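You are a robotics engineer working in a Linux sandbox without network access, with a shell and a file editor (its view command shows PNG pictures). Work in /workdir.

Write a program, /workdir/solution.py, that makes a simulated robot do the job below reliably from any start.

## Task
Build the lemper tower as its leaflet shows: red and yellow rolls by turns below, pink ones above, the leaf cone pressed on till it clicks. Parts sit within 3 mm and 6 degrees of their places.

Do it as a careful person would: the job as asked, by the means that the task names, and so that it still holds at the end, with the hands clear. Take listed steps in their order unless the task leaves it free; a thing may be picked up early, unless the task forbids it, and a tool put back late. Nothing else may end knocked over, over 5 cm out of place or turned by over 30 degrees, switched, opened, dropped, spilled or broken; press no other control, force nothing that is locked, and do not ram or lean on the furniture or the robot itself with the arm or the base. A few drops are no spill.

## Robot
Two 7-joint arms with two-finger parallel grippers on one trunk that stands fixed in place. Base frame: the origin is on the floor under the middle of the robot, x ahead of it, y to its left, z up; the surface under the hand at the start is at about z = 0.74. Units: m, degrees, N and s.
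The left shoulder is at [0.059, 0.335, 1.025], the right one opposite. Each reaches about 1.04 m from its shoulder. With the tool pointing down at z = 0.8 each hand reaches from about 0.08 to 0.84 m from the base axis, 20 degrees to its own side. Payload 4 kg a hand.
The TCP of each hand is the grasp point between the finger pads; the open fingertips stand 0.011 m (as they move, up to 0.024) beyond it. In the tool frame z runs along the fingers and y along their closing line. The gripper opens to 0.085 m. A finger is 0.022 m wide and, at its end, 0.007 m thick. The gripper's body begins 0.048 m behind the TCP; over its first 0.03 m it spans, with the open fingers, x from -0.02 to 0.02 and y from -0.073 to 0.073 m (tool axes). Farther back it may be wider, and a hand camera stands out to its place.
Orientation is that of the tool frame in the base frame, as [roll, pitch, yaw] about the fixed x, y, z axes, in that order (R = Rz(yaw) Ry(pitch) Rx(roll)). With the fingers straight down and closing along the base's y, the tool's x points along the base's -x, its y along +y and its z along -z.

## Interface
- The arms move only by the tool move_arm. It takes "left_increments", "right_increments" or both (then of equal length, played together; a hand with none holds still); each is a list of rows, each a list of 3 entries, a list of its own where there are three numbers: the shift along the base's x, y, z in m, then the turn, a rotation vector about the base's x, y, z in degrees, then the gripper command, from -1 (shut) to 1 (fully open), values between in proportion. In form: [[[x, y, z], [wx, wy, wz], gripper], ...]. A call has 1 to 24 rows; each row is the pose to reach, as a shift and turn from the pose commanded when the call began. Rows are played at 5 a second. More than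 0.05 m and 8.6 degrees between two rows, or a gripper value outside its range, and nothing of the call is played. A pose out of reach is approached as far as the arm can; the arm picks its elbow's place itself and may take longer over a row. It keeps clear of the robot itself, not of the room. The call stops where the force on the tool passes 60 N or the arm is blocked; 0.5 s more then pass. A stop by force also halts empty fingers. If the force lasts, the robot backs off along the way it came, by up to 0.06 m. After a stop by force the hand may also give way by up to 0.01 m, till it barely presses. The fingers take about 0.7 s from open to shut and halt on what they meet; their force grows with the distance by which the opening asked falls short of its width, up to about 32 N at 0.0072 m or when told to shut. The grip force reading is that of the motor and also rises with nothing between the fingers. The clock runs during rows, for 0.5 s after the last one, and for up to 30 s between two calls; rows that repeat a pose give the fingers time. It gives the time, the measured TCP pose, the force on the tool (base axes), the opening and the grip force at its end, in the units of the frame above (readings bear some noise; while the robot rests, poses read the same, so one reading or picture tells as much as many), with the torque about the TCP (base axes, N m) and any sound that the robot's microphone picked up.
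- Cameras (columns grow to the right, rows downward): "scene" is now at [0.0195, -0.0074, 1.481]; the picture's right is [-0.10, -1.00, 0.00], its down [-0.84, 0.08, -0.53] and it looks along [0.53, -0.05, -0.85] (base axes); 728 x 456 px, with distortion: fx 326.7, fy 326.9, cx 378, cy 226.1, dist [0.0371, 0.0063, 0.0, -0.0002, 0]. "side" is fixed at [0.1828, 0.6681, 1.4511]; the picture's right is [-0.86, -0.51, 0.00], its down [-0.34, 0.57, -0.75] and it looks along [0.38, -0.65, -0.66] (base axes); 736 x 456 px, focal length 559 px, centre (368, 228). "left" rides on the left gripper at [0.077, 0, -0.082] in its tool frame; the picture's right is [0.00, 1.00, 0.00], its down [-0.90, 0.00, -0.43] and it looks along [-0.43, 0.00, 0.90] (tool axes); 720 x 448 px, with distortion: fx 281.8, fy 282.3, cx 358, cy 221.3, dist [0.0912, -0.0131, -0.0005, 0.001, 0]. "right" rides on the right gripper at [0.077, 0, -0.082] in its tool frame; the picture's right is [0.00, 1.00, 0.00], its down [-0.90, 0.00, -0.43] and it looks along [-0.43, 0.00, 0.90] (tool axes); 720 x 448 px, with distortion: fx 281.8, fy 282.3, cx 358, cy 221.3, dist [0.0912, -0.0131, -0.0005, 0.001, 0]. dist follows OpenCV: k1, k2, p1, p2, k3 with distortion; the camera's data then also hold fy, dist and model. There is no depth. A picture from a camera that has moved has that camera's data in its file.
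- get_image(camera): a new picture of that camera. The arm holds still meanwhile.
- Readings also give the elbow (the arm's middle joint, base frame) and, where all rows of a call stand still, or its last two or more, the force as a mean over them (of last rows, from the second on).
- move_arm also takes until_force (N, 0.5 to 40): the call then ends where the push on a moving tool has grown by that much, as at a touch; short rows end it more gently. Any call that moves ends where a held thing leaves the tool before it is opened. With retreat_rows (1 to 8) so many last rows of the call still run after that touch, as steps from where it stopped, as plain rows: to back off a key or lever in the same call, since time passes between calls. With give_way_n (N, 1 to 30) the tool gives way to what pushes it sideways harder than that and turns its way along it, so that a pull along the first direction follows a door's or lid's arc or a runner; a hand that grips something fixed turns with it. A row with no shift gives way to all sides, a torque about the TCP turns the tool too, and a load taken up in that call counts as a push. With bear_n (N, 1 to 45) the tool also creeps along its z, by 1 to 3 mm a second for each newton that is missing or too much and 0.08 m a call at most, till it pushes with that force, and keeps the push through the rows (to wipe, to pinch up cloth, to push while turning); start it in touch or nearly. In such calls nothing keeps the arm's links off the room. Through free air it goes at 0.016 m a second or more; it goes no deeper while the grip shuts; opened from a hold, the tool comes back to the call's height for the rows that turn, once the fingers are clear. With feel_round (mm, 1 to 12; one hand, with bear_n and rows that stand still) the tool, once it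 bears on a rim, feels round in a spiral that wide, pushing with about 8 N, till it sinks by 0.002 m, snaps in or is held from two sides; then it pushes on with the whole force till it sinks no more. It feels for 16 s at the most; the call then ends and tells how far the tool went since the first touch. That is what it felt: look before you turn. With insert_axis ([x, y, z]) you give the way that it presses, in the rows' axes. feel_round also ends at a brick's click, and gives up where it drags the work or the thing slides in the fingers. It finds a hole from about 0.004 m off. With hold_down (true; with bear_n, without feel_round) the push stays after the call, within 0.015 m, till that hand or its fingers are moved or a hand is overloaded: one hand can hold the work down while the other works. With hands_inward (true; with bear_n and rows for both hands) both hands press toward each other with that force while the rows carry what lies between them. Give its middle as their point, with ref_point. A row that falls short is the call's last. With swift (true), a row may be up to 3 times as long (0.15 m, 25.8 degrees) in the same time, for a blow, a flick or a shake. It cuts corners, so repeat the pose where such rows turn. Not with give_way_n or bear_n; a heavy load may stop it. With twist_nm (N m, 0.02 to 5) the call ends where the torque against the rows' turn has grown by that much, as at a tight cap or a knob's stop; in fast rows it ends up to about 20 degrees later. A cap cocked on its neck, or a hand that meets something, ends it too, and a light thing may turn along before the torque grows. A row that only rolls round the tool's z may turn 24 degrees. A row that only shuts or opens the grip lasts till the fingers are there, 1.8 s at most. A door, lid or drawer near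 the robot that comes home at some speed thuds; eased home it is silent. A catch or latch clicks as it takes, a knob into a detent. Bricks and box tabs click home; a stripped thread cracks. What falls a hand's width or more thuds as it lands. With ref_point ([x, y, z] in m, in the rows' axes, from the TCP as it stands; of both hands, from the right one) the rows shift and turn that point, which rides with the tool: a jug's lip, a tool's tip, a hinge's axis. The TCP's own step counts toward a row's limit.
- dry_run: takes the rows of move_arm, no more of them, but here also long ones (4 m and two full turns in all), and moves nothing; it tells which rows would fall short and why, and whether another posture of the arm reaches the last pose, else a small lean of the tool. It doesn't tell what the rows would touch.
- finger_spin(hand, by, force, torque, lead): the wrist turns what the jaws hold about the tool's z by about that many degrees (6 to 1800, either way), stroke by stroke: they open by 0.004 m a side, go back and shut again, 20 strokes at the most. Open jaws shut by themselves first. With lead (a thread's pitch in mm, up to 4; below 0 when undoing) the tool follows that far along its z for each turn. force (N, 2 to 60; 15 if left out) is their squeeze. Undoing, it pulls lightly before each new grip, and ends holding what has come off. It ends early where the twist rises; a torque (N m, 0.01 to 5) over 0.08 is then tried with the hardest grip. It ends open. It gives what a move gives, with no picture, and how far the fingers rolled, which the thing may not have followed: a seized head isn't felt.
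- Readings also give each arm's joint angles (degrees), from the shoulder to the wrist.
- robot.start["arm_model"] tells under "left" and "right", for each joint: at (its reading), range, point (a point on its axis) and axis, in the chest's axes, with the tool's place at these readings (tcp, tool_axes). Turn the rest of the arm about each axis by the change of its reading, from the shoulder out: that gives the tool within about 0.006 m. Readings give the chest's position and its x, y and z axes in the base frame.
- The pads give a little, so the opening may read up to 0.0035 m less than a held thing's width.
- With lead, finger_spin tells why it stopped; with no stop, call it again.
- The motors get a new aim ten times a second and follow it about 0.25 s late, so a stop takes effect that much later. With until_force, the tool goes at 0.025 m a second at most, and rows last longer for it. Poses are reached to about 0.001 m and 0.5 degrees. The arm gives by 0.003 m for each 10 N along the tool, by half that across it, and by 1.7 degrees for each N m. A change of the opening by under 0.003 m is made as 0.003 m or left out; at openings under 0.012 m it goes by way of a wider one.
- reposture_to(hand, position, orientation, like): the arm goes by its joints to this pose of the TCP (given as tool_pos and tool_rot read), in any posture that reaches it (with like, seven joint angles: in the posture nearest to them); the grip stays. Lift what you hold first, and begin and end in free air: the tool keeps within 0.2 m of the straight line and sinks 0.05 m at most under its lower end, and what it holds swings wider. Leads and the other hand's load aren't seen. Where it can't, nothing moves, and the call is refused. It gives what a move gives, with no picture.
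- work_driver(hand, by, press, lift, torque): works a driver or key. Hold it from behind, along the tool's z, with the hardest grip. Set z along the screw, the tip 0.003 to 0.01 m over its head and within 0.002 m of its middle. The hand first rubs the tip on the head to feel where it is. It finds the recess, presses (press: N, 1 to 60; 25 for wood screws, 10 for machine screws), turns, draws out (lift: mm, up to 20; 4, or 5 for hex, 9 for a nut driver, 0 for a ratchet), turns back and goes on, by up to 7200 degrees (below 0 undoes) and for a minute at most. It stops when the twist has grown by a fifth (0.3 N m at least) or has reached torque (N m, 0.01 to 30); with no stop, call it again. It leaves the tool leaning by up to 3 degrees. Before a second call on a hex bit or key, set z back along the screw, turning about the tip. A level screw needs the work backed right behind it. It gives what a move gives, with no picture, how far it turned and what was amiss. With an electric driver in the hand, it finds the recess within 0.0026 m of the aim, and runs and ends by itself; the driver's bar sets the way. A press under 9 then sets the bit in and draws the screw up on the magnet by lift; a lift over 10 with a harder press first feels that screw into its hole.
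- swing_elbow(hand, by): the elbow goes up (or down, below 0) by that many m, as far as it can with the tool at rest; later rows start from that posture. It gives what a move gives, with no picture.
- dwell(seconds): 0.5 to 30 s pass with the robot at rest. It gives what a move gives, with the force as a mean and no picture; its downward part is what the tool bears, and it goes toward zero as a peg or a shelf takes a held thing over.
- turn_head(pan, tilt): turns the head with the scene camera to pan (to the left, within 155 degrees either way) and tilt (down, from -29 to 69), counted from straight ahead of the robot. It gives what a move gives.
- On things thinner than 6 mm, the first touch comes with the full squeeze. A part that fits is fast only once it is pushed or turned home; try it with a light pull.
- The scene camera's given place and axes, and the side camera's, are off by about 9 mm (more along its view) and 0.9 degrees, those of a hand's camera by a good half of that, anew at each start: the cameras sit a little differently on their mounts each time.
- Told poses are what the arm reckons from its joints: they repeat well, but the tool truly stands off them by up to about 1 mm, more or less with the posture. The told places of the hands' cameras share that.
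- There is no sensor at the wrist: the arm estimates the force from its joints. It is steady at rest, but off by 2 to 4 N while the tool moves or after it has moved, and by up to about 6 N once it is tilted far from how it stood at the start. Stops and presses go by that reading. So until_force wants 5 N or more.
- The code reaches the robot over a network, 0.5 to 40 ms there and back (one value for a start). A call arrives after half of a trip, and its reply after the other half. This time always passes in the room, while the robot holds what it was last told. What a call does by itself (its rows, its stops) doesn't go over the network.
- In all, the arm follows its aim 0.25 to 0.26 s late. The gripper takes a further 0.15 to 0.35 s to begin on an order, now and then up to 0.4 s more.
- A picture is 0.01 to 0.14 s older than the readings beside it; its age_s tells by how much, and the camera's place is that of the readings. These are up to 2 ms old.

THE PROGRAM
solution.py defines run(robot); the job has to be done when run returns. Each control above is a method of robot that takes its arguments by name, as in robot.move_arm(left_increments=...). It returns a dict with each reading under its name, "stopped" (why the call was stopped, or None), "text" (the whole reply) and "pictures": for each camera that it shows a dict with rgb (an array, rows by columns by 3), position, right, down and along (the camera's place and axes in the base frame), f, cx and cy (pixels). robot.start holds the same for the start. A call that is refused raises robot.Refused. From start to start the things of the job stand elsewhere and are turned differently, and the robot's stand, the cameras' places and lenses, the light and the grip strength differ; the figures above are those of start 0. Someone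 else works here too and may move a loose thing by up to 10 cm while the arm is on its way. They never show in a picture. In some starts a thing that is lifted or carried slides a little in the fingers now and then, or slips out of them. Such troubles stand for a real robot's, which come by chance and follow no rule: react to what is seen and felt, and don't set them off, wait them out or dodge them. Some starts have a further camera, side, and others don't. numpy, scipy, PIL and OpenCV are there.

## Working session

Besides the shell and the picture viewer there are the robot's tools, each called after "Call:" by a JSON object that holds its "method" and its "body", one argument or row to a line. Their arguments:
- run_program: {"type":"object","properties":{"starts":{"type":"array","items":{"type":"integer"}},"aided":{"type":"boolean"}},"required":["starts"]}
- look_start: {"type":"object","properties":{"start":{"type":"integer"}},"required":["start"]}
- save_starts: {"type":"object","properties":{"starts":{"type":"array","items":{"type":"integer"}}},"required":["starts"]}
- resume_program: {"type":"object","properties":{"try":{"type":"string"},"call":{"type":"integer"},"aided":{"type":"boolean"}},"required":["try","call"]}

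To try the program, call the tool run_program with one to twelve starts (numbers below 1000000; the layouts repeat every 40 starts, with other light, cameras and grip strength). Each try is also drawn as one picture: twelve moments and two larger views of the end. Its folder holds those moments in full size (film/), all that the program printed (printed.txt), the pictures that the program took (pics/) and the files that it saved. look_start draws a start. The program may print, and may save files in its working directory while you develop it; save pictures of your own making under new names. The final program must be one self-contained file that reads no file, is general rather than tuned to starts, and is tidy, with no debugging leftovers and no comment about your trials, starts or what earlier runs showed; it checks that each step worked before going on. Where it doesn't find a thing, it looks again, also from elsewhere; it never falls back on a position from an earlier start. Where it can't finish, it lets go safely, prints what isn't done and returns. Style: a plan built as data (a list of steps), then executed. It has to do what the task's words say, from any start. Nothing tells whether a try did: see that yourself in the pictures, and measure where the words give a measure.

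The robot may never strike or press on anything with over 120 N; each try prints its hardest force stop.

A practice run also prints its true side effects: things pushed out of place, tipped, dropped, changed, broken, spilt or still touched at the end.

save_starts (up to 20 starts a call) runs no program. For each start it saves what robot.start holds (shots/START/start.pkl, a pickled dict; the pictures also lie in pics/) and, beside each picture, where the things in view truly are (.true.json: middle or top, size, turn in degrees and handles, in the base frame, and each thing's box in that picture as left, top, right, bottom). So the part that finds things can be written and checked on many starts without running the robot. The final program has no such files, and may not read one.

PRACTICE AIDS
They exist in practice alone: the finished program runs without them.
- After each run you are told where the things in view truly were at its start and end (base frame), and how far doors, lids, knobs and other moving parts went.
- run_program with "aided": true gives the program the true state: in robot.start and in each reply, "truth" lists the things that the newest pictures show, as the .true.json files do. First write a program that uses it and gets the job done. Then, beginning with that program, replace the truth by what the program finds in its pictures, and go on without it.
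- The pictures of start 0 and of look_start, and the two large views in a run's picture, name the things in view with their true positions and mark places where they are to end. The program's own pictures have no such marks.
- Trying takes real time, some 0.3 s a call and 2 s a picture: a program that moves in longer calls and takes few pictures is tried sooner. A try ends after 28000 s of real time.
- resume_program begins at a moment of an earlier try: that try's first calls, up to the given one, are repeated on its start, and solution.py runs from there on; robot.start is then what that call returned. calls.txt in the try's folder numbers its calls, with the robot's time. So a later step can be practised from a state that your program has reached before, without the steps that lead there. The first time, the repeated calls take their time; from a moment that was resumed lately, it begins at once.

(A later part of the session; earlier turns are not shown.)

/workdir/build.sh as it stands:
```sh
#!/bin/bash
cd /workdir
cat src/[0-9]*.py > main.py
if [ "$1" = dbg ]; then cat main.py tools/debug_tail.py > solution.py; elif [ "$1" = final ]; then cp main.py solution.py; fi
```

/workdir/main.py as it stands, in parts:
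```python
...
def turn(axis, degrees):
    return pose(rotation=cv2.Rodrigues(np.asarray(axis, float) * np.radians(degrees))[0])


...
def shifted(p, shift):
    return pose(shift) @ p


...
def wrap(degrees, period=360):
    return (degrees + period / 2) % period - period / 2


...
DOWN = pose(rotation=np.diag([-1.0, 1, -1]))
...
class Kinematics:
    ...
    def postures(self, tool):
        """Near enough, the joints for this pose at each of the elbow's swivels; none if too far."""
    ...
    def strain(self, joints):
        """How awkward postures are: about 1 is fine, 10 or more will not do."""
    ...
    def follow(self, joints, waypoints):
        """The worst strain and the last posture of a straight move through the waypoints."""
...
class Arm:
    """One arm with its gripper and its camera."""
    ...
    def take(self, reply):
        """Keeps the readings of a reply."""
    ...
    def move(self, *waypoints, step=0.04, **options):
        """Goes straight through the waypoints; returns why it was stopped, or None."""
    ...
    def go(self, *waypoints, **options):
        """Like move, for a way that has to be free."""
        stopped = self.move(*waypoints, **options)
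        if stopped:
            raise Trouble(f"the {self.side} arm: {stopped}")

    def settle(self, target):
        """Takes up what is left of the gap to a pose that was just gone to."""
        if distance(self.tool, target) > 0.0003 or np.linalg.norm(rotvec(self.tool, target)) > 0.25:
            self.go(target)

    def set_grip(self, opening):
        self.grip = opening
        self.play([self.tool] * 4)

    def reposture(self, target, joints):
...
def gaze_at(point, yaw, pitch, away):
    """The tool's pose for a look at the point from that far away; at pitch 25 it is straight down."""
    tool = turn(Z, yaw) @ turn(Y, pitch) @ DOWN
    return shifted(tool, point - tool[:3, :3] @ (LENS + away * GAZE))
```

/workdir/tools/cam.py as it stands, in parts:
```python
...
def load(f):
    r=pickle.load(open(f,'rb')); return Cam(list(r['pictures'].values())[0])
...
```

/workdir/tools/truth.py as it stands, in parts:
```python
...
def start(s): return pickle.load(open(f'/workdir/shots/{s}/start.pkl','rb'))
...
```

```bash
cd /workdir && cat src/20_view.py src/30_shapes.py
```

```text
# ---------------------------------------------------------------------------------- pictures

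COLOURS = ("table", "wood", "bamboo", "green", "red", "yellow", "pink", "white", "dark")
TABLE, WOOD, BAMBOO, GREEN, RED, YELLOW, PINK, WHITE, DARK = range(len(COLOURS))
WOOD_CHROMA = np.array([0.25, -0.40])
TABLE_CHROMA = np.array([-0.155, 0.03])


def log_colours(rgb):
    """ln(R/G), ln(B/G) and ln(G) of each pixel."""
    red, green, blue = np.log(cv2.GaussianBlur(rgb, (0, 0), 0.7) + 6).transpose(2, 0, 1)
    return red - green, blue - green, green


class Camera:
    """What is learnt about one camera: how it sits on its mount, and its colour cast."""

    def __init__(self):
        self.mount = np.eye(4)
        self.counts = np.zeros((200, 200))

    def cast(self, a, b, light):
        """The chroma shift that puts the board's and the table's colours where they belong."""
        lit = light > 4.0
        self.counts += np.histogram2d(a[lit], b[lit], 200, [(-1, 1)] * 2)[0]
        density = np.sqrt(ndimage.gaussian_filter(self.counts, 1.5))
        shifts = np.mgrid[-15:16, -15:16].reshape(2, -1).T
        wood, table = (density[tuple((shifts + np.floor(c * 100 + 100).astype(int)).T)]
                       for c in (WOOD_CHROMA, TABLE_CHROMA))
        return shifts[np.argmax(wood * table)] / 100

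    def classify(self, rgb):
        """How much each pixel looks like each of COLOURS, from 0 to 1."""
        a, b, light = log_colours(rgb)
        da, db = self.cast(a, b, light) + WOOD_CHROMA
        a, b = a - da, b - db
        table = ramp(np.hypot(a + 0.41, b - 0.42), 0.15, 0.09) * ramp(light, 3.6, 4.0)
        brown = ramp(np.abs(b + 0.03), 0.30, 0.20) * ramp(light, 3.4, 3.8)
        maps = [table,
                brown * ramp(a, -0.085, -0.045) * ramp(a, 0.25, 0.15),
                brown * ramp(a, -0.045, -0.085) * ramp(a, -0.30, -0.22),
                ramp(a, -0.17, -0.29) * ramp(b + a, -0.02, -0.16),
                ramp(a, 0.35, 0.55),
                ramp(b, -0.35, -0.6) * ramp(a, -0.26, -0.16),
                ramp(a + b, 0.25, 0.45) * ramp(b, 0.2, 0.33) * ramp(a, 0.55, 0.40),
                ramp(np.hypot(a + 0.2, b - 0.27), 0.22, 0.12) * ramp(light, 4.5, 4.9),
                ramp(light, 4.4, 3.9)]
        return np.stack(maps, -1).astype(np.float32)


class View:
    """A picture, its camera's place and, for a hand's camera, the hand that is in the way."""

    def __init__(self, picture, camera, tool=None, opening=0.085):
        self.camera, self.tool, self.opening = camera, tool, opening
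        axes = np.array([picture["right"], picture["down"], picture["along"]], float).T
        self.told = pose(picture["position"], Rotation.from_matrix(axes).as_matrix())
        self.focal = np.array([picture["f"], picture.get("fy", picture["f"])])
        self.centre = np.array([picture["cx"], picture["cy"]])
        self.dist = np.array(picture.get("dist", np.zeros(5)), float)
        rgb = picture["rgb"].astype(np.float32)
        self.size = np.array(rgb.shape[1::-1])
        self.rgb = cv2.GaussianBlur(rgb, (0, 0), 0.6)
        self.maps = (camera.classify(rgb) * 255).astype(np.uint8)

    @property
    def pose(self):
        return self.told @ self.camera.mount

    @property
    def eye(self):
        return self.pose[:3, 3]

    def pixels(self, local):
        """The pixels of points that are given in the camera's own frame."""
        xy = local[..., :2] / np.maximum(local[..., 2:], 1e-3)
        x, y = xy[..., 0], xy[..., 1]
        k1, k2, p1, p2, k3 = self.dist
        r = np.minimum(x * x + y * y, 3.0)
        gain = 1 + r * (k1 + r * (k2 + r * k3))
        bent = np.stack([x * gain + 2 * p1 * x * y + p2 * (r + 2 * x * x),
                         y * gain + 2 * p2 * x * y + p1 * (r + 2 * y * y)], -1)
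        return bent * self.focal + self.centre

    def project(self, points):
        return self.pixels(apply(inverse(self.pose), points))

    def on_level(self, pixels, z):
        """Where the rays of these pixels meet the level z."""
        matrix = np.array([[self.focal[0], 0, self.centre[0]], [0, self.focal[1], self.centre[1]], [0, 0, 1]])
        xy = cv2.undistortPoints(np.array(pixels, float).reshape(-1, 1, 2), matrix, self.dist).reshape(-1, 2)
        rays = np.c_[xy, np.ones(len(xy))] @ self.pose[:3, :3].T
        return self.eye + rays * ((z - self.eye[2]) / np.minimum(rays[:, 2], -1e-3))[:, None]

    def inside(self, pixels, border=3):
        return ((pixels > border) & (pixels < self.size - 1 - border)).all(-1)

    def colour(self, pixels, which):
        """How much the pixels look like the colour, or each like its own colour."""
        at = np.clip(np.rint(pixels), 0, self.size - 1).astype(int)
        return self.maps[at[..., 1], at[..., 0], which] / 255

    def sees(self, points, others=(), margin=0.002):
        """Which points lie in the picture and behind neither the hand nor one of the things."""
        seen = self.inside(self.project(points))
        screens = [(thing.pose, thing.shape.screens) for thing in others]
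        if self.tool is not None:
            screens.append((self.tool, gripper_boxes(self.opening)[:8] + [[-margin], [margin]]))
        for place, boxes in screens:
            back = inverse(place)
            seen &= ~behind_boxes(apply(back, self.eye), apply(back, points), boxes)
        return seen


# ------------------------------------------------------------------------------------ shapes

ANY = -1
Edges = namedtuple("Edges", "points along outward inner outer")
Skin = namedtuple("Skin", "points normals colours")


def edges(points, along, outward, inner, outer=ANY, keep=slice(None)):
    """Samples of a visible edge, with the colours on its inner and its outer side."""
    count = len(points)
    return Edges(points[keep], *(np.broadcast_to(v, (count, 3))[keep] for v in (along, outward)),
                 *(np.broadcast_to(c, count)[keep] for c in (inner, outer)))


def joined(parts):
    return type(parts[0])(*(np.concatenate(column) for column in zip(*parts)))


def facing(eye, points, normals):
    return (unit(eye - points) * normals).sum(-1)


def bore_edges(eye, radius, z, side):
    """The dark mouth of a bore in an end face that looks along side * Z."""
    out = spokes(20)
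    points = out * radius + z * Z
    return edges(points, np.cross(Z, out), out, DARK, keep=facing(eye, points, side * Z) > 0.4)


def lathe(profile, step):
    """Evenly spread points and normals on a solid of revolution; profile lists (radius, z)."""
    points, normals = [], []
    for (r0, z0), (r1, z1) in zip(profile, profile[1:]):
        length = np.hypot(r1 - r0, z1 - z0)
        rings = max(1, round(length / step))
        for t in (np.arange(rings) + 0.5) / rings:
            radius = r0 + t * (r1 - r0)
            out = spokes(max(3, round(2 * np.pi * radius * length / rings / step ** 2)))
            points.append(out * radius + (z0 + t * (z1 - z0)) * Z)
            normals.append((out * (z1 - z0) - (r1 - r0) * Z) / length)
    return np.concatenate(points), np.concatenate(normals)


class Convex:
    """A convex part: corners span it, paint() colours it, marks() are the edges drawn on it."""
    step = 0.004

    def outline(self, eye):
        ahead = unit(self.corners.mean(0) - eye)
        across = np.linalg.svd(ahead[None])[2][1:]
        rays = self.corners - eye
        flat = rays @ across.T / (rays @ ahead)[:, None]
        loop = self.corners[cv2.convexHull(flat.astype(np.float32), returnPoints=False)[:, 0]]
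        steps = np.roll(loop, -1, 0) - loop
        lengths = np.linalg.norm(steps - np.outer(steps @ ahead, ahead), axis=1)
        run = np.r_[0, np.cumsum(lengths)]
        at = np.arange(0.001, run[-1], 0.0025)
        k = np.searchsorted(run, at) - 1
        points = loop[k] + steps[k] * ((at - run[k]) / lengths[k])[:, None]
        outward = unit(np.cross(steps[k], points - eye))
        outward *= np.sign(((points - self.corners.mean(0)) * outward).sum(1))[:, None]
        return edges(points, unit(steps[k]), outward, self.paint(points))

    def edges(self, eye):
        return joined([self.outline(eye), *self.marks(eye)])

    def visible(self, eye):
        """How much of its area each point of the skin shows to the eye."""
        return np.maximum(facing(eye, self.skin.points, self.skin.normals) - 0.15, 0)


class Roll(Convex):
    """A roll lies along its y; the diamond on its band looks along its z."""
    width, length, height = 0.038, 0.060, 0.034
    squareness, band, diamond = 3.5, 0.016, (0.010, 0.007)
    leaf, shoulder, end, end_scale = 0.97, 0.026, 0.030, 0.8

    def __init__(self, colour):
        self.colour = self.cue = colour
        ring, _ = self.section(40)
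        rings = ((self.band, 1), (self.shoulder, self.leaf), (self.end, self.end_scale))
        self.corners = np.concatenate([ring * scale + side * y * Y for y, scale in rings for side in (1, -1)])
        ring, normals = self.section(30)
        points = [ring + y * Y for y in np.arange(-0.026, 0.027, self.step)]
        normals = [normals] * len(points)
        for side in (1, -1):
            cap = np.array([(x, side * 0.029, z) for x, z in product(np.arange(-0.014, 0.015, self.step),
                                                                     np.arange(-0.012, 0.013, self.step))])
            points.append(cap)
            normals.append(np.tile(side * Y, (len(cap), 1)))
        points = np.concatenate(points)
        self.skin = Skin(points, np.concatenate(normals), self.paint(points))
        half = np.array([self.width, self.length, self.height]) / 2
        self.screens = np.array([(-half * s, half * s) for s in ((1, 1, 0.7), (0.7, 1, 1))])
        self.rests = [turn(Y, a) for a in (0, 90, 180, 270)] + [turn(X, 90)]

    def section(self, count):
        """Evenly spaced points round the band, with their normals."""
        half = np.array([self.width / 2, 1, self.height / 2])
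        out = spokes(360)[:, [0, 2, 1]]
        out /= ((np.abs(out) ** self.squareness).sum(1) ** (1 / self.squareness))[:, None]
        run = np.cumsum(np.linalg.norm((np.roll(out, -1, 0) - out) * half, axis=1))
        out = out[np.searchsorted(run, (np.arange(count) + 0.5) / count * run[-1])]
        return out * half, unit(np.sign(out) * np.abs(out) ** (self.squareness - 1) / half)

    def paint(self, points):
        x, y, z = points.T
        diamond = (np.abs(x) / self.diamond[0] + np.abs(y) / self.diamond[1] < 1) & (z > 0)
        return np.where(np.abs(y) > self.band, GREEN, np.where(diamond, WHITE, self.colour))

    def marks(self, eye):
        ring, normals = self.section(48)
        for side in (1, -1):
            points = ring + side * self.band * Y
            yield edges(points, np.cross(Y, normals), side * Y, self.colour, GREEN,
                        facing(eye, points, normals) > 0.3)
        t = np.linspace(0.2, 0.8, 4)[:, None]
        for sx, sy in product((1, -1), repeat=2):
            a, b = sx * self.diamond[0] * X, sy * self.diamond[1] * Y
            points = a + t * (b - a)
            across = np.abs(points[:, 0]) / (self.width / 2)
            points[:, 2] = self.height / 2 * (1 - across ** self.squareness) ** (1 / self.squareness)
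            yield edges(points, unit(b - a), unit(a + b), WHITE, self.colour, facing(eye, points, Z) > 0.35)


class Spacer(Convex):
    """A tube along its z, about its middle."""
    radius, length, bore = 0.0125, 0.058, 0.0064
    cue, step = BAMBOO, 0.003

    def __init__(self):
        r, h = self.radius, self.length / 2
        self.corners = np.concatenate([spokes(36) * r + z * Z for z in (-h, h)])
        points, normals = lathe([(0, -h), (r, -h), (r, h), (0, h)], self.step)
        self.skin = Skin(points, normals, self.paint(points))
        self.screens = np.array([((-0.011, -0.011, -h), (0.011, 0.011, h))])
        self.rests = [np.eye(4), turn(Y, 90)]

    def paint(self, points):
        return np.where(np.hypot(points[:, 0], points[:, 1]) < self.bore, DARK, BAMBOO)

    def marks(self, eye):
        out = spokes(32)
        for side in (1, -1):
            z = side * self.length / 2
            points = out * self.radius + z * Z
            yield bore_edges(eye, self.bore, z, side)
            yield edges(points, np.cross(Z, out), out, BAMBOO,
                        keep=(facing(eye, points, side * Z) > 0.3) & (facing(eye, points, out) > 0.1))


class Cone(Convex):
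    """The leaf cone stands on its gold collar, its tip along its z."""
    radius, collar, leaf, length, tip, bore = 0.0195, 0.018, 0.0205, 0.075, 0.0005, 0.0062
    cue = GREEN

    def __init__(self):
        profile = [(self.radius, 0), (self.leaf, self.collar), (self.tip, self.length)]
        self.corners = np.concatenate([spokes(48) * r + z * Z for r, z in profile])
        points, normals = lathe([(0, 0), *profile], self.step)
        self.skin = Skin(points, normals, self.paint(points))
        self.screens = np.array([((-r, -r, 0), (r, r, z)) for r, z in ((0.017, 0.027), (0.009, 0.05))])
        slope = np.degrees(np.arctan2(self.leaf - self.tip, self.length - self.collar))
        self.rests = [np.eye(4), turn(Y, 90), turn(Y, 90 + slope)]

    def paint(self, points):
        gold = np.where(np.hypot(points[:, 0], points[:, 1]) < self.bore, DARK, YELLOW)
        return np.where(points[:, 2] < self.collar - 1e-5, gold, GREEN)

    def marks(self, eye):
        out = spokes(48)
        points = out * self.leaf + self.collar * Z
        yield edges(points, np.cross(Z, out), -Z, GREEN, YELLOW, facing(eye, points, out) > 0.3)
        yield bore_edges(eye, self.bore, 0, -1)


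class Tray:
    """A round tray with fenced pockets about a post. Its first pocket lies along its x."""
    cue, step = GREEN, 0.004
    floor, fence, wall, half_width, half_length = 0.0128, 0.018, 0.0032, 0.02265, 0.03355

    def __init__(self):
        x0, x1, y = self.reach - self.half_length, self.reach + self.half_length, self.half_width
        long, short = np.arange(x0 + 0.005, x1 - 0.005, self.step), np.arange(-0.016, 0.0161, self.step)
        walls = [(np.outer(long, X) + side * y * Y, Y) for side in (1, -1)]
        walls += [(np.outer(short, Y) + x * X, X) for x in (x0, x1)]
        turns = [turn(Z, k * 360 / self.pockets) for k in range(self.pockets)]
        self.lines = np.concatenate([apply(t, line) for t in turns for line, _ in walls])
        self.across = np.concatenate([np.tile(apply(t, a), (len(line), 1)) for t in turns for line, a in walls])
        r = self.post_radius
        self.screens = np.array([((-r, -r, 0), (r, r, self.post_top))])
        self.corners = np.concatenate([spokes(48) * self.radius + z * Z for z in (0, self.rim)])
        self.rests = [np.eye(4)]
        beside = np.concatenate([self.lines + side * 0.009 * self.across for side in (1, -1)])
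        beside = beside[np.abs(np.linalg.norm(beside, axis=1) - self.radius / 2 - 0.005) < self.radius / 2 - 0.015]
        points = np.r_[self.lines + (self.floor + self.fence) / 2 * Z, beside[::2] + self.floor * Z]
        colours = np.where(np.arange(len(points)) < len(self.lines), GREEN, BAMBOO)
        self.skin = Skin(points, np.tile(Z, (len(points), 1)), colours)

    def visible(self, eye):
        return ~behind_boxes(eye, self.skin.points, self.screens) * 1.0

    def edges(self, eye):
        parts = []
        for side in (1, -1):
            outward = side * self.across
            points = self.lines + outward * self.wall / 2
            points[:, 2] = np.where(facing(eye, points, outward) > 0, self.floor, self.fence)
            rays = eye - points
            at_rim = points + rays * ((self.rim - points[:, 2]) / rays[:, 2])[:, None]
            clear = np.hypot(*(at_rim + 0.002 * outward)[:, :2].T) < self.radius - 0.006
            parts.append(edges(points, np.cross(Z, outward), outward, GREEN,
                               keep=clear & ~behind_boxes(eye, points, self.screens)))
        return joined(parts)

    def seat(self, k):
        """The pose of a roll in pocket k."""
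        return turn(Z, k * 360 / self.pockets) @ pose((self.reach, 0, self.floor + Roll.height / 2)) @ turn(Z, 90)


class Base(Tray):
    pockets, radius, rim, reach, post_radius, post_top = 6, 0.1175, 0.021, 0.0734, 0.006, 0.134


class Tier(Tray):
    pockets, radius, rim, reach, post_radius, post_top = 3, 0.090, 0.016, 0.049, 0.0125, 0.048
```

```bash
cd /workdir && cat src/40_fit.py src/50_arm.py; cat tools/dev.py tools/truth.py tools/mont.py
```

```text
# ----------------------------------------------------------------------------- fitting shapes

def find_edges(view, shape, place, reach, others):
    """Looks across each expected edge, up to reach pixels, for the edge in the picture.

    Returns the shape's points, the edges' normals in the picture, the pixels found, their weights.
    """
    found = shape.edges(apply(inverse(place), view.eye))
    found = Edges(*(column[view.sees(apply(place, found.points), others)] for column in found))
    if not len(found.points):
        return found.points, np.zeros((0, 2)), np.zeros((0, 2)), np.zeros(0)
    pixels, ahead, out = (view.project(apply(place, found.points + 1e-4 * v))
                          for v in (0, found.along, found.outward))
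    normals = unit(ahead - pixels)[:, ::-1] * (1, -1)
    normals *= np.sign(((out - pixels) * normals).sum(1))[:, None]
    offsets = np.arange(-np.ceil(reach) - 3, np.ceil(reach) + 3.1, 0.5)
    line = (pixels[:, None] + offsets[:, None] * normals[:, None]).astype(np.float32)
    rgb = cv2.remap(view.rgb, line[..., 0], line[..., 1], cv2.INTER_CUBIC, borderMode=cv2.BORDER_REPLICATE)

    def at(values, k):
        return values[:, 6 + k:values.shape[1] - 6 + k]

    def contrast(k):
        return np.linalg.norm(at(rgb, k + 1) - at(rgb, k - 1), axis=-1)

    inner = view.colour(line, found.inner[:, None])
    outer = np.where(found.outer[:, None] == ANY, 1 - inner, view.colour(line, found.outer[:, None]))
    likely = (np.maximum.reduce([at(inner, k) for k in (-2, -3, -5)])
              * np.maximum.reduce([at(outer, k) for k in (3, 5)]))
    likely = np.maximum(likely, np.where(found.inner == BAMBOO, 0.5, 0.0)[:, None])
    before, here, after = contrast(-1), contrast(0), contrast(1)
    offsets = offsets[6:-6]
    strength = likely * ramp(here, 2, 14) * ((here >= before) & (here > after))
    best = np.arange(len(pixels)), np.argmax(strength * here ** 0.3 * np.exp(-(offsets / reach) ** 2), 1)
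    bend = np.minimum(before - 2 * here + after, -1e-6)[best]
    offset = offsets[best[1]] + np.clip(0.25 * (before - after)[best] / bend, -0.5, 0.5)
    return found.points, normals, pixels + offset[:, None] * normals, strength[best]


def edge_slopes(view, place, points, normals):
    """How the edges move in the picture as the thing, and as the camera, shifts and turns."""
    to_camera = inverse(view.pose)
    world = apply(place, points)
    local = apply(to_camera, world)
    pixels = view.pixels(local)
    slope = np.stack([((view.pixels(local + 1e-5 * a) - pixels) * normals).sum(1) for a in (X, Y, Z)], 1) / 1e-5
    outer = slope @ to_camera[:3, :3]
    return pixels, np.c_[outer, np.cross(world - place[:3, 3], outer)], -np.c_[slope, np.cross(local, slope)]


def fit(shape, guess, views, give, frame=np.eye(4), others=(), reaches=(6, 4, 3, 2, 1.5, 1.5), camera=None):
    """Moves the guessed pose till the shape's edges lie on those in the views.

    give tells how far the guess may be off: three shifts and three turns along the frame's axes.
    With a camera, its mount is fitted too. Returns the pose and the share of the edges found.
    """
    axes = np.kron(np.eye(2), frame[:3, :3])
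    give = np.r_[give[:3], np.radians(give[3:]), [0.006] * 3, [0.012] * 3]
    free = slice(12 if camera else 6)
    place, share = guess, 0.0
    for reach in reaches:
        matches = [(view, *find_edges(view, shape, place, reach, others)) for view in views]
        for _ in range(2):
            rows, gaps, weights = [], [], []
            for view, points, normals, targets, strength in matches:
                pixels, own, mount = edge_slopes(view, place, points, normals)
                rows.append(np.c_[own @ axes, mount][:, free])
                gaps.append(((targets - pixels) * normals).sum(1))
                weights.append(strength)
            rows, gaps, weights = (np.concatenate(v) for v in (rows, gaps, weights))
            if len(gaps) < 12:
                return guess, 0.0
            share = float(np.mean((weights > 0.15) * np.exp(-(gaps / 1.2) ** 2)))
            weights = weights / (1 + (gaps / (0.35 * reach)) ** 2) ** 2 / 2
            off = np.r_[place[:3, 3] - guess[:3, 3], np.radians(rotvec(guess, place))] @ axes
            if camera:
                off = np.r_[off, camera.mount[:3, 3], np.radians(rotvec(np.eye(4), camera.mount))]
            step = np.linalg.solve(rows.T @ (rows * weights[:, None]) + np.diag(give[free] ** -2.0),
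                                   rows.T @ (weights * gaps) - off / give[free] ** 2)
            move = twist(axes @ step[:6])
            place = pose(place[:3, 3] + move[:3, 3], move[:3, :3] @ place[:3, :3])
            if camera:
                camera.mount = camera.mount @ twist(step[6:])
    return place, share


# -------------------------------------------------------------------------------------- arms

DOWN = pose(rotation=np.diag([-1.0, 1, -1]))
LENS = np.array([0.077, 0, -0.082])
GAZE = np.array([-0.4315, 0, 0.9021])
SWIVELS = np.arange(-45, 76, 10.0)
OPEN = 0.085


def between(start, end, share):
    step = turn(rotvec(start, end), share)[:3, :3]
    return pose(start[:3, 3] + share * (end[:3, 3] - start[:3, 3]), step @ start[:3, :3])


def subdivide(start, waypoints, step, degrees, ease=False):
    """Poses along the straight legs through the waypoints, no farther apart than step and degrees."""
    poses = []
    for end in waypoints:
        size = max(distance(start, end) / step, np.linalg.norm(rotvec(start, end)) / degrees, 0.01)
        if ease and size > 1:
            paces = np.r_[0.4, np.ones(int(np.ceil(size - 0.8))), 0.4]
        else:
            paces = np.ones(int(np.ceil(size)))
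        poses += [between(start, end, share) for share in np.cumsum(paces) / paces.sum()]
        start = end
    return poses


def zyz(matrices):
    """The z, y, z angles of rotations, with a positive middle one."""
    m = matrices
    return np.degrees(np.stack([np.arctan2(m[:, 1, 2], m[:, 0, 2]), np.arccos(np.clip(m[:, 2, 2], -1, 1)),
                                np.arctan2(m[:, 2, 1], -m[:, 2, 0])], 1))


class Kinematics:
    """One arm's joints: which postures reach a pose, and how a straight move changes them."""

    def __init__(self, start, side):
        model = start["arm_model"][side]
        chest = pose(start["chest position"], np.array(start["chest axes"]).T)
        self.rest, self.limits = np.array(model["at"]), np.array(model["range"])
        self.points = apply(chest, model["point"])
        self.axes = unit(np.array(model["axis"]) @ chest[:3, :3].T)
        self.tool = chest @ pose(model["tcp"], np.array(model["tool_axes"]).T)
        self.outward = 1 if side == "left" else -1
        tool, points, axes = self.forward(np.zeros(7))
        self.shoulder = np.r_[points[0, :2], points[1, 2]]
        self.upper, self.fore, self.hand = np.diff([points[1, 2], points[3, 2], points[5, 2], tool[2, 3]])
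        self.signs = np.sign(axes.sum(1))
        self.upright = tool[:3, :3]

    def forward(self, joints):
        """The tool's pose, and the joints' points and axes."""
        chain, points, axes = np.eye(4), [], []
        for point, axis, change in zip(self.points, self.axes, joints - self.rest):
            points.append(chain[:3, :3] @ point + chain[:3, 3])
            axes.append(chain[:3, :3] @ axis)
            link = turn(axis, change)
            link[:3, 3] = point - link[:3, :3] @ point
            chain = chain @ link
        return chain @ self.tool, np.array(points), np.array(axes)

    def postures(self, tool):
        """Near enough, the joints for this pose at each of the elbow's swivels; none if too far."""
        line = tool[:3, 3] - self.hand * tool[:3, 2] - self.shoulder
        span = np.linalg.norm(line)
        cosine = (self.upper ** 2 + span ** 2 - self.fore ** 2) / (2 * self.upper * span)
        if cosine >= 1:
            return np.zeros((0, 7))
        out = unit(np.cross(Z, line))
        swivel = np.radians(SWIVELS)[:, None] * self.outward
        lift = np.cos(swivel) * np.cross(line / span, out) + np.sin(swivel) * out
        upper = cosine * line / span + np.sqrt(1 - cosine ** 2) * lift
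        fore = unit(line - self.upper * upper)
        hinge = unit(np.cross(upper, fore)) * self.signs[3]
        first, second = (np.stack([np.cross(hinge, link), hinge, link], -1) for link in (upper, fore))
        bend = np.degrees(np.arccos((upper * fore).sum(1))) * self.signs[3]
        shoulder, wrist = zyz(first), zyz(second.transpose(0, 2, 1) @ tool[:3, :3] @ self.upright.T)
        for angles, sign in ((shoulder, self.signs[1]), (wrist, self.signs[5])):
            if sign < 0:
                angles[:] = angles * (1, -1, 1) + (180, 0, 180)
        return wrap(np.c_[shoulder, bend, wrist] * self.signs)

    def strain(self, joints):
        """How awkward postures are: about 1 is fine, 10 or more will not do."""
        margin = np.minimum(joints - self.limits[:, 0], self.limits[:, 1] - joints)
        near_limit = (np.maximum(0, 1 - margin / [30, 30, 30, 22, 30, 18, 25]) ** 2).sum(-1)
        low_elbow = np.maximum(0, np.abs(joints[..., 1]) - 65) / 20
        wrist_in_line = np.maximum(0, 1 - np.abs(joints[..., 5]) / 25)
        askew = (joints[..., 2] + 30) / 75
        return 16 * near_limit + low_elbow ** 2 + 12 * wrist_in_line ** 2 + askew ** 2

    def ease(self, tool):
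        """The least strain with which the pose is reached."""
        return float(self.strain(self.postures(tool)).min(initial=np.inf))

    def follow(self, joints, waypoints):
        """The worst strain and the last posture of a straight move through the waypoints."""
        joints, worst = np.array(joints, float), 0.0
        tool, points, axes = self.forward(joints)
        for aim in subdivide(tool, waypoints, 0.06, 15):
            for _ in range(6):
                gap = np.r_[aim[:3, 3] - tool[:3, 3], 0.3 * np.radians(rotvec(tool, aim))]
                if np.abs(gap).max() < 0.001:
                    break
                slopes = np.r_[np.cross(axes, tool[:3, 3] - points).T, 0.3 * axes.T]
                joints += np.degrees(slopes.T @ np.linalg.solve(slopes @ slopes.T + 2e-5 * np.eye(6), gap))
                tool, points, axes = self.forward(joints)
            else:
                return np.inf, joints
            worst = max(worst, float(self.strain(joints)))
            if worst > 30:
                return np.inf, joints
        return worst, joints


class Arm:
    """One arm with its gripper and its camera."""

    def __init__(self, robot, side):
        self.robot, self.side = robot, side
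        self.kinematics, self.camera = Kinematics(robot.start, side), Camera()
        self.grip = OPEN
        self.calibrated = False
        self.take(robot.start)

    def take(self, reply):
        """Keeps the readings of a reply."""
        def reading(name):
            return np.array(reply[f"{self.side}_{name}"], float)
        self.reply = reply
        self.tool = pose(reading("tool_pos"), Rotation.from_euler("xyz", reading("tool_rot"), True).as_matrix())
        self.joints, self.force, self.opening = reading("joint angles"), reading("force"), float(reading("opening"))
        return reply

    def rows(self, poses):
        grip = float(np.clip(2 * self.grip / OPEN - 1, -1, 1))
        return [[(p[:3, 3] - self.tool[:3, 3]).tolist(), rotvec(self.tool, p).tolist(), grip] for p in poses]

    def play(self, poses, **options):
        return self.take(self.robot.move_arm(**{f"{self.side}_increments": self.rows(poses)}, **options))

    def move(self, *waypoints, step=0.04, **options):
        """Goes straight through the waypoints; returns why it was stopped, or None."""
        poses = subdivide(self.tool, waypoints, step, 7.5, ease=True) + [waypoints[-1]]
        while poses:
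            count = int(np.ceil(len(poses) / np.ceil(len(poses) / 22)))
            stopped = self.play(poses[:count], **options)["stopped"]
            if stopped:
                return stopped
            if distance(self.tool, poses[count - 1]) > 0.006 or np.linalg.norm(rotvec(self.tool, poses[count - 1])) > 2:
                return "fell short of the pose"
            poses = poses[count:]
        return None

    def go(self, *waypoints, **options):
        """Like move, for a way that has to be free."""
        stopped = self.move(*waypoints, **options)
        if stopped:
            raise Trouble(f"the {self.side} arm: {stopped}")

    def settle(self, target):
        """Takes up what is left of the gap to a pose that was just gone to."""
        if distance(self.tool, target) > 0.0003 or np.linalg.norm(rotvec(self.tool, target)) > 0.25:
            self.go(target)

        self.grip = opening
        self.play([self.tool] * 4)

    def reposture(self, target, joints):
        angles = Rotation.from_matrix(target[:3, :3]).as_euler("xyz", degrees=True)
        try:
            self.take(self.robot.reposture_to(hand=self.side, position=target[:3, 3].tolist(),
                                              orientation=angles.tolist(), like=joints.tolist()))
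        except self.robot.Refused:
            return False
        return distance(self.tool, target) < 0.01

    def look(self):
        picture = self.robot.get_image(camera=self.side)["pictures"][self.side]
        return View(picture, self.camera, self.tool, self.opening)


def gaze_at(point, yaw, pitch, away):
    """The tool's pose for a look at the point from that far away; at pitch 25 it is straight down."""
    tool = turn(Z, yaw) @ turn(Y, pitch) @ DOWN
    return shifted(tool, point - tool[:3, :3] @ (LENS + away * GAZE))


import sys,pickle,numpy as np,cv2
sys.path[:0]=['/workdir','/workdir/tools']
import main as M
from main import *
from mont import mont
from truth import *
np.set_printoptions(precision=4,suppress=True,linewidth=200)
CAM_IN_TOOL=pose([0.077,0,-0.082],np.array([[0,1,0],[-0.9021,0,-0.4315],[-0.4315,0,0.9021]]).T)
PAL=np.array([(90,160,255),(120,70,30),(230,220,130),(0,200,0),(255,0,0),(255,200,0),(255,100,255),(255,255,255),(0,0,0)],float)
def classpic(v): 
    m=v.maps[...,:8]/255.; return np.clip(m@PAL[:8],0,255).astype(np.uint8)[...,::-1].copy()
def bgr(v): return np.clip(v.rgb,0,255).astype(np.uint8)[...,::-1].copy()
def mkview(pic,cam,hand=True,opening=0.085):
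    v=View(pic,cam,None,opening)
    if hand: v.tool=v.told@inverse(CAM_IN_TOOL)
    return v
def pk(f,cam):
    r=pickle.load(open(f,'rb')); return mkview(list(r['pictures'].values())[0],cam)
def draw(v,shape,place,sc=4,pad=12,reach=2,others=(),box=None):
    pts,n,t,w=find_edges(v,shape,place,reach,others); uv=v.project(apply(place,pts))
    allp=v.project(apply(place,shape.corners))
    x0,y0=np.maximum(allp.min(0)-pad,0).astype(int); x1,y1=np.minimum(allp.max(0)+pad,v.size).astype(int)
    if x1<=x0 or y1<=y0: return np.zeros((10,10,3),np.uint8)
    if box: sc=box/max(x1-x0,y1-y0)
    im=cv2.resize(bgr(v)[y0:y1,x0:x1],None,fx=sc,fy=sc,interpolation=cv2.INTER_CUBIC)
    f=lambda p:tuple(((p-[x0,y0]+0.5)*sc*16).astype(int))
    for a,b,c in zip(uv,t,w):
        if c>0.15: cv2.line(im,f(a),f(b),(255,0,0),1,cv2.LINE_AA,4)
        cv2.circle(im,f(a),20,(255,255,0) if c>0.15 else (0,0,255),-1,cv2.LINE_AA,4)
    return im
def fit_dims(mk,cls,names,groups,iters=3,reach=2,verbose=True):
    """groups: list of [place, views, give]; refines class attributes `names` of cls"""
    from scipy.optimize import least_squares
    from scipy.spatial import cKDTree
    def get(n): return getattr(cls,n[0])[n[1]] if isinstance(n,tuple) else getattr(cls,n)
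    def put(n,v):
        if isinstance(n,tuple): l=list(getattr(cls,n[0])); l[n[1]]=v; setattr(cls,n[0],tuple(l))
        else: setattr(cls,n,v)
    for it in range(iters):
        sh=mk(); data=[]
        for gi,g in enumerate(groups):
            for v in g[1]:
                p,n,t,w=find_edges(v,sh,g[0],reach,()); k=w>0.15; data.append((gi,v,n[k],t[k],w[k]))
        x0=np.array([get(n) for n in names]); sc=np.where(x0>0.5,x0*0.05,0.0005)
        P0=[g[0].copy() for g in groups]
        def place(x,gi):
            d=x[len(names)+6*gi:][:6]*np.r_[[5e-4]*3,[0.01]*3]*(np.array(groups[gi][2])>0); m=twist(d); return pose(P0[gi][:3,3]+m[:3,3],m[:3,:3]@P0[gi][:3,:3])
        def res(x):
            for n,v in zip(names,x0+x[:len(names)]*sc): put(n,float(v))
            sh=mk(); out=[x*0.05]
            for gi,v,n,t,w in data:
                P=place(x,gi); e=sh.edges(apply(inverse(P),v.eye)); uv,a,o=(v.project(apply(P,e.points+1e-4*q)) for q in (0,e.along,e.outward))
                nn=unit(a-uv)[:,::-1]*(1,-1); nn*=np.sign(((o-uv)*nn).sum(1))[:,None]
                _,j=cKDTree(np.c_[uv,nn*6]).query(np.c_[t,n*6]); out.append(np.sqrt(w)*((t-uv[j])*nn[j]).sum(1))
            return np.concatenate(out)
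        x=np.zeros(len(names)+6*len(groups))
        for k in range(3):
            r=res(x); J=np.stack([np.clip(res(x+0.2*e)-res(x-0.2*e),-1,1)/0.4 for e in np.eye(len(x))],1); W=1/(1+(r/0.6)**2)
            x-=np.linalg.solve(J.T@(J*W[:,None])+1e-3*np.eye(len(x)),J.T@(W*r))
        r=res(x)
        for gi,g in enumerate(groups): g[0]=place(x,gi)
    if verbose: print(cls.__name__,{n:round(get(n),5) for n in names},'med|r|',np.median(abs(r)).round(3))
def rpy(p): return Rotation.from_matrix(p[:3,:3]).as_euler('xyz',degrees=True).round(2)
import json,glob,pickle,numpy as np
def truth(s):
    th={}
    for f in sorted(glob.glob(f'/workdir/shots/{s%40}/pics/*.true.json')):
        for t in json.load(open(f))['things']: th[(t['name'],tuple(t['centre']))]=t
    return list(th.values())
def start(s): return pickle.load(open(f'/workdir/shots/{s}/start.pkl','rb'))
def named(T,n): return [t for t in T if n in t['name']]
import cv2,sys,numpy as np
def mont(files,out,cols=3,scale=1.0,labels=None):
    ims=[cv2.imread(f) if isinstance(f,str) else f for f in files]
    h=int(max(i.shape[0] for i in ims)*scale); w=int(max(i.shape[1] for i in ims)*scale)
    rows=(len(ims)+cols-1)//cols
    M=np.zeros((rows*h,cols*w,3),np.uint8)
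    for k,i in enumerate(ims):
        i=cv2.resize(i,None,fx=scale,fy=scale,interpolation=cv2.INTER_AREA if scale<1 else cv2.INTER_CUBIC)[:h,:w]
        if labels: cv2.putText(i,str(labels[k]),(5,22),0,0.7,(0,0,255),2)
        M[k//cols*h:k//cols*h+i.shape[0],k%cols*w:k%cols*w+i.shape[1]]=i
    cv2.imwrite(out,M)
if __name__=='__main__':
    out=sys.argv[1]; cols=int(sys.argv[2]); sc=float(sys.argv[3])
    mont(sys.argv[4:],out,cols,sc,[f[-22:] for f in sys.argv[4:]])
```

View /workdir/start0/pics/000_scene.png

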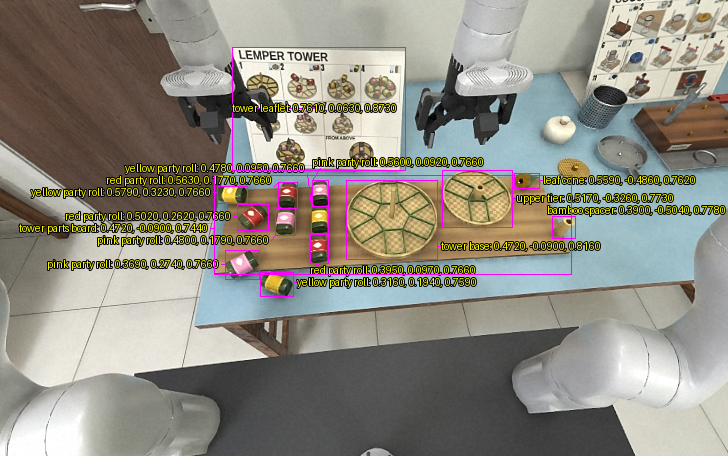

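```bash
cd /workdir && head -c 3500 view/summ.txt; ls runs/004_start0 runs/003_start0; cat shots/0/pics/000_scene.true.json | head -c 1500; python3 -c "
import pickle
s=pickle.load(open('shots/0/start.pkl','rb')); print(s.keys()); print(s['arm_model']['left']['range'])"
```

```text
== start 0
   bamboo spacer        [0.39, -0.504, 0.778] [0.026, 0.025, 0.058] yaw 103.0 tilt 0 [0.749, 0.807] 
   leaf cone            [0.559, -0.486, 0.762] [0.041, 0.041, 0.075] yaw -28.0 tilt 108 [0.726, 0.797] 
   pink party roll      [0.369, 0.274, 0.766] [0.038, 0.06, 0.034] yaw 29.0 tilt 0 [0.749, 0.783] 
   pink party roll      [0.48, 0.179, 0.766] [0.038, 0.06, 0.034] yaw -96.0 tilt 0 [0.749, 0.783] 
   pink party roll      [0.56, 0.092, 0.766] [0.038, 0.06, 0.034] yaw -90.0 tilt 0 [0.749, 0.783] 
   red party roll       [0.395, 0.097, 0.766] [0.038, 0.06, 0.034] yaw -89.0 tilt 0 [0.749, 0.783] 
   red party roll       [0.502, 0.262, 0.766] [0.038, 0.06, 0.034] yaw 44.0 tilt 0 [0.749, 0.783] 
   red party roll       [0.563, 0.177, 0.766] [0.038, 0.06, 0.034] yaw -96.0 tilt 0 [0.749, 0.783] 
   tower base           [0.472, -0.09, 0.816] [0.235, 0.235, 0.134] yaw -92.0 tilt 0 [0.749, 0.883] 
   tower leaflet        [0.761, 0.063, 0.873] [0.42, 0.193, 0.265] yaw -97.0 tilt 0 [0.74, 1.005] 
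   tower parts board    [0.472, -0.09, 0.744] [0.86, 0.245, 0.009] yaw -92.0 tilt 0 [0.74, 0.749] 
   upper tier           [0.517, -0.326, 0.773] [0.182, 0.179, 0.048] yaw 83.0 tilt 0 [0.749, 0.797] 
   yellow party roll    [0.316, 0.194, 0.759] [0.038, 0.06, 0.034] yaw -25.0 tilt 90 [0.74, 0.778] 
   yellow party roll    [0.478, 0.095, 0.766] [0.038, 0.06, 0.034] yaw -90.0 tilt 0 [0.749, 0.783] 
   yellow party roll    [0.579, 0.323, 0.766] [0.038, 0.06, 0.034] yaw 170.0 tilt 0 [0.749, 0.783] 
== start 1
   bamboo spacer        [0.601, -0.313, 0.752] [0.026, 0.025, 0.058] yaw 87.0 tilt 90 [0.735, 0.77] 
   leaf cone            [0.474, -0.268, 0.762] [0.041, 0.041, 0.075] yaw 165.0 tilt 108 [0.731, 0.793] 
   pink party roll      [0.356, 0.518, 0.766] [0.038, 0.06, 0.034] yaw -46.0 tilt 0 [0.749, 0.783] 
   pink party roll      [0.436, 0.377, 0.766] [0.038, 0.06, 0.034] yaw 54.0 tilt 0 [0.749, 0.783] 
   pink party roll      [0.549, 0.286, 0.766] [0.038, 0.06, 0.034] yaw 17.0 tilt 0 [0.749, 0.783] 
   red party roll       [0.347, 0.28, 0.766] [0.038, 0.06, 0.034] yaw -61.0 tilt 0 [0.749, 0.783] 
   red party roll       [0.459, 0.466, 0.766] [0.038, 0.06, 0.034] yaw -89.0 tilt 0 [0.749, 0.783] 
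   red party roll       [0.554, 0.375, 0.766] [0.038, 0.06, 0.034] yaw -128.0 tilt 0 [0.749, 0.783] 
   tower base           [0.453, 0.111, 0.816] [0.235, 0.235, 0.134] yaw -91.0 tilt 0 [0.749, 0.883] 
   tower parts board    [0.453, 0.111, 0.744] [0.86, 0.245, 0.009] yaw -91.0 tilt 0 [0.74, 0.749] 
   upper tier           [0.448, -0.129, 0.773] [0.182, 0.179, 0.048] yaw -91.0 tilt 0 [0.749, 0.797] 
   yellow party roll    [0.338, 0.373, 0.766] [0.038, 0.06, 0.034] yaw 123.0 tilt 0 [0.749, 0.783] 
   yellow party roll    [0.456, 0.296, 0.766] [0.038, 0.06, 0.034] yaw -89.0 tilt 0 [0.749, 0.783] 
   yellow party roll    [0.545, 0.499, 0.766] [0.038, 0.06, 0.034] yaw -84.0 tilt 0 [0.749, 0.783] 
== start 2
   bamboo spacer        [0.4, -0.448, 0.778] [0.026, 0.025, 0.058] yaw -129.0 tilt 0 [0.749, 0.807] 
   leaf cone            [0.63, -0.483, 0.762] [0.041, 0.041, 0.075] yaw -21.0 tilt 108 [0.731, 0.793] 
   pink party roll      [0.399, 0.344, 0.766] [0.038, 0.06, 0.034] yaw 121.0 tilt 0 [0.749, 0.783] 
   pink party roll      [0.505, 0.206, 0.766] [0.038, 0.06, 0.034] yaw -93.0 tilt 0 [0.749, 0.783] 
   pink party roll      [0.59, 0.123, 0.766] [0.038, 0.06, 0.034] yaw -87.0 tilt 0 [0.749, 0.783] 
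   red party roll       [0.44, 0.121, 0.766] [0.038, 0.06,runs/003_start0:
base0.pkl
base1.pkl
calls.txt
cone0.pkl
cone1.pkl
film
film.png
leaf0.pkl
leaf1.pkl
leaf2.pkl
leaf3.pkl
leaf4.pkl
leaf5.pkl
pics
printed.txt
roll0.pkl
roll1.pkl
solution.py
sp0.pkl
tier0.pkl
tier1.pkl

runs/004_start0:
Lbase0.pkl
Lbase1.pkl
Lbase2.pkl
Lbase3.pkl
Lbase4.pkl
Lbase5.pkl
Lbase6.pkl
Lbase7.pkl
Lbase8.pkl
Lroll0.pkl
Lroll1.pkl
Lroll2.pkl
Lroll3.pkl
Lroll4.pkl
Lroll5.pkl
Rbase0.pkl
Rbase1.pkl
Rbase2.pkl
Rbase3.pkl
Rbase4.pkl
Rbase5.pkl
Rcone0.pkl
Rcone1.pkl
Rcone2.pkl
Rcone3.pkl
Rsp0.pkl
Rsp1.pkl
Rsp2.pkl
Rtier0.pkl
Rtier1.pkl
Rtier2.pkl
Rtier3.pkl
at.pkl
calls.txt
film
film.png
grip_x25.pkl
grip_x46.pkl
grip_x85.pkl
grip_y.pkl
grip_y25.pkl
held0.pkl
held1.pkl
pics
pre.pkl
printed.txt
solution.py
{"time_s": 0.0, "things": [{"name": "tower base", "centre": [0.472, -0.09, 0.816], "size": [0.235, 0.235, 0.134], "yaw": -92.0, "tilt": 0, "foot_top_z": [0.749, 0.883], "box": [346, 180, 437, 259]}, {"name": "bamboo spacer", "centre": [0.39, -0.504, 0.778], "size": [0.026, 0.025, 0.058], "yaw": 103.0, "tilt": 0, "foot_top_z": [0.749, 0.807], "box": [552, 216, 575, 238]}, {"name": "upper tier", "centre": [0.517, -0.326, 0.773], "size": [0.182, 0.179, 0.048], "yaw": 83.0, "tilt": 0, "foot_top_z": [0.749, 0.797], "box": [442, 170, 512, 227]}, {"name": "red party roll", "centre": [0.395, 0.097, 0.766], "size": [0.038, 0.06, 0.034], "yaw": -89.0, "tilt": 0, "foot_top_z": [0.749, 0.783], "box": [310, 234, 328, 263]}, {"name": "yellow party roll", "centre": [0.316, 0.194, 0.759], "size": [0.038, 0.06, 0.034], "yaw": -25.0, "tilt": 90, "foot_top_z": [0.74, 0.778], "box": [260, 272, 293, 296]}, {"name": "red party roll", "centre": [0.502, 0.262, 0.766], "size": [0.038, 0.06, 0.034], "yaw": 44.0, "tilt":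 0, "foot_top_z": [0.749, 0.783], "box": [237, 204, 268, 230]}, {"name": "yellow party roll", "centre": [0.579, 0.323, 0.766], "size": [0.038, 0.06, 0.034], "yaw": 170.0, "tilt": 0, "foot_top_z": [0.749, 0.783], "box": [217, 186, 247, 203]}, {"name": "red party roll", "centre": [0.563, 0.177, 0.766], "size": [0.038, 0.06, 0.034], "yaw": -96.0, "tilt": 0, "foot_top_z": [0.749, 0.783], "box": [278, 182, 297, 208]}, {"name": "yellow party roll", "centre": [0.478, 0.095, 0.766], "size": [0.dict_keys(['stopped', 'text', 't', 'left_tool_pos', 'left_tool_rot', 'left_force', 'left_torque', 'left_opening', 'left_grip_force', 'left_joint angles', 'left_elbow', 'right_tool_pos', 'right_tool_rot', 'right_force', 'right_torque', 'right_opening', 'right_grip_force', 'right_joint angles', 'right_elbow', 'chest position', 'chest axes', 'head pan, tilt', 'pictures', 'arm_model'])
[[-175.0, 175.0], [-126.0, 126.0], [-175.0, 175.0], [2.0, 145.0], [-175.0, 175.0], [-117.0, 117.0], [-175.0, 175.0]]
```

```bash
cd /workdir && cat > tools/debug_tail.py <<'EOF'


import pickle, time
def snap(arm, name):
    r = arm.robot.get_image(camera=arm.side)
    pickle.dump({'pictures': r['pictures'], 'tool': arm.tool, 'opening': arm.opening, 'truth': r.get('truth')}, open(name + '.pkl', 'wb'))
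def say(arm, s):
    r = arm.reply
    print(s, 't%.1f' % r['t'], arm.tool[:3, 3].round(4), 'F', arm.force.round(1), 'op %.4f' % arm.opening, 'gf', r[arm.side + '_grip_force'], r['stopped'])
def run(robot):
    L, R = Arm(robot, 'left'), Arm(robot, 'right')
    k = R.kinematics
    target = shifted(DOWN, (0.35, -0.55, 1.1))
    ps = k.postures(target); best = ps[np.argmin(k.strain(ps))]
    print('repost', R.reposture(target, best), best.round(0), R.joints, R.reply['text'][:300]); say(R, 'R')
    L.take(R.reply)
    # close views of the yellow roll that lies on its side and of the pink roll
    for name, c, yaw0 in (('P', np.array([0.369, 0.274, 0.766]), 29), ('Y', np.array([0.316, 0.194, 0.759]), -25)):
        for i, (yaw, pitch, away) in enumerate([(yaw0 - 90, 25, .16), (yaw0 - 90, 0, .16), (yaw0 - 90, -25, .17), (yaw0, 25, .16), (yaw0, 0, .16), (yaw0, -25, .17)]):
            yaw = wrap(yaw + 60, 180) - 60
            if yaw > 5: yaw -= 180
            t = gaze_at(c, yaw, pitch, away)
            w, _ = L.kinematics.follow(L.joints, [t])
            if w > 12: print('skip', name, i, w); continue
            up = shifted(L.tool, 0.04 * Z)
            L.go(up, shifted(t, 0.04 * Z), t)
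            snap(L, f'{name}{i}')
    say(L, 'views')
    L.go(shifted(L.tool, 0.08 * Z))
    tests = [((0.395, 0.097), -89, 0.037), ((0.478, 0.095), -90, 0.035), ((0.56, 0.092), -90, 0.032), ((0.563, 0.177), -96, 0.0)]
    for i, (xy, yaw, op) in enumerate(tests):
        g = shifted(turn(Z, yaw + 90) @ DOWN, (*xy, 0.776))
        L.grip = 0.056
        L.go(shifted(g, 0.08 * Z)); say(L, 'over')
        snap(L, f'over{i}')
        L.go(g); say(L, 'down'); L.settle(g); say(L, 'settled')
        L.set_grip(op); say(L, 'grip %.3f' % op)
        L.go(shifted(g, 0.05 * Z)); say(L, 'lifted')
        snap(L, f'held{i}')
        s = L.move(shifted(g, -0.004 * Z), until_force=5); say(L, 'put')
        if i == 0: print(L.reply['text'])
        L.set_grip(0.056); say(L, 'open')
        L.go(shifted(g, 0.08 * Z))
EOF
./build.sh dbg
```

```text
(no output)
```

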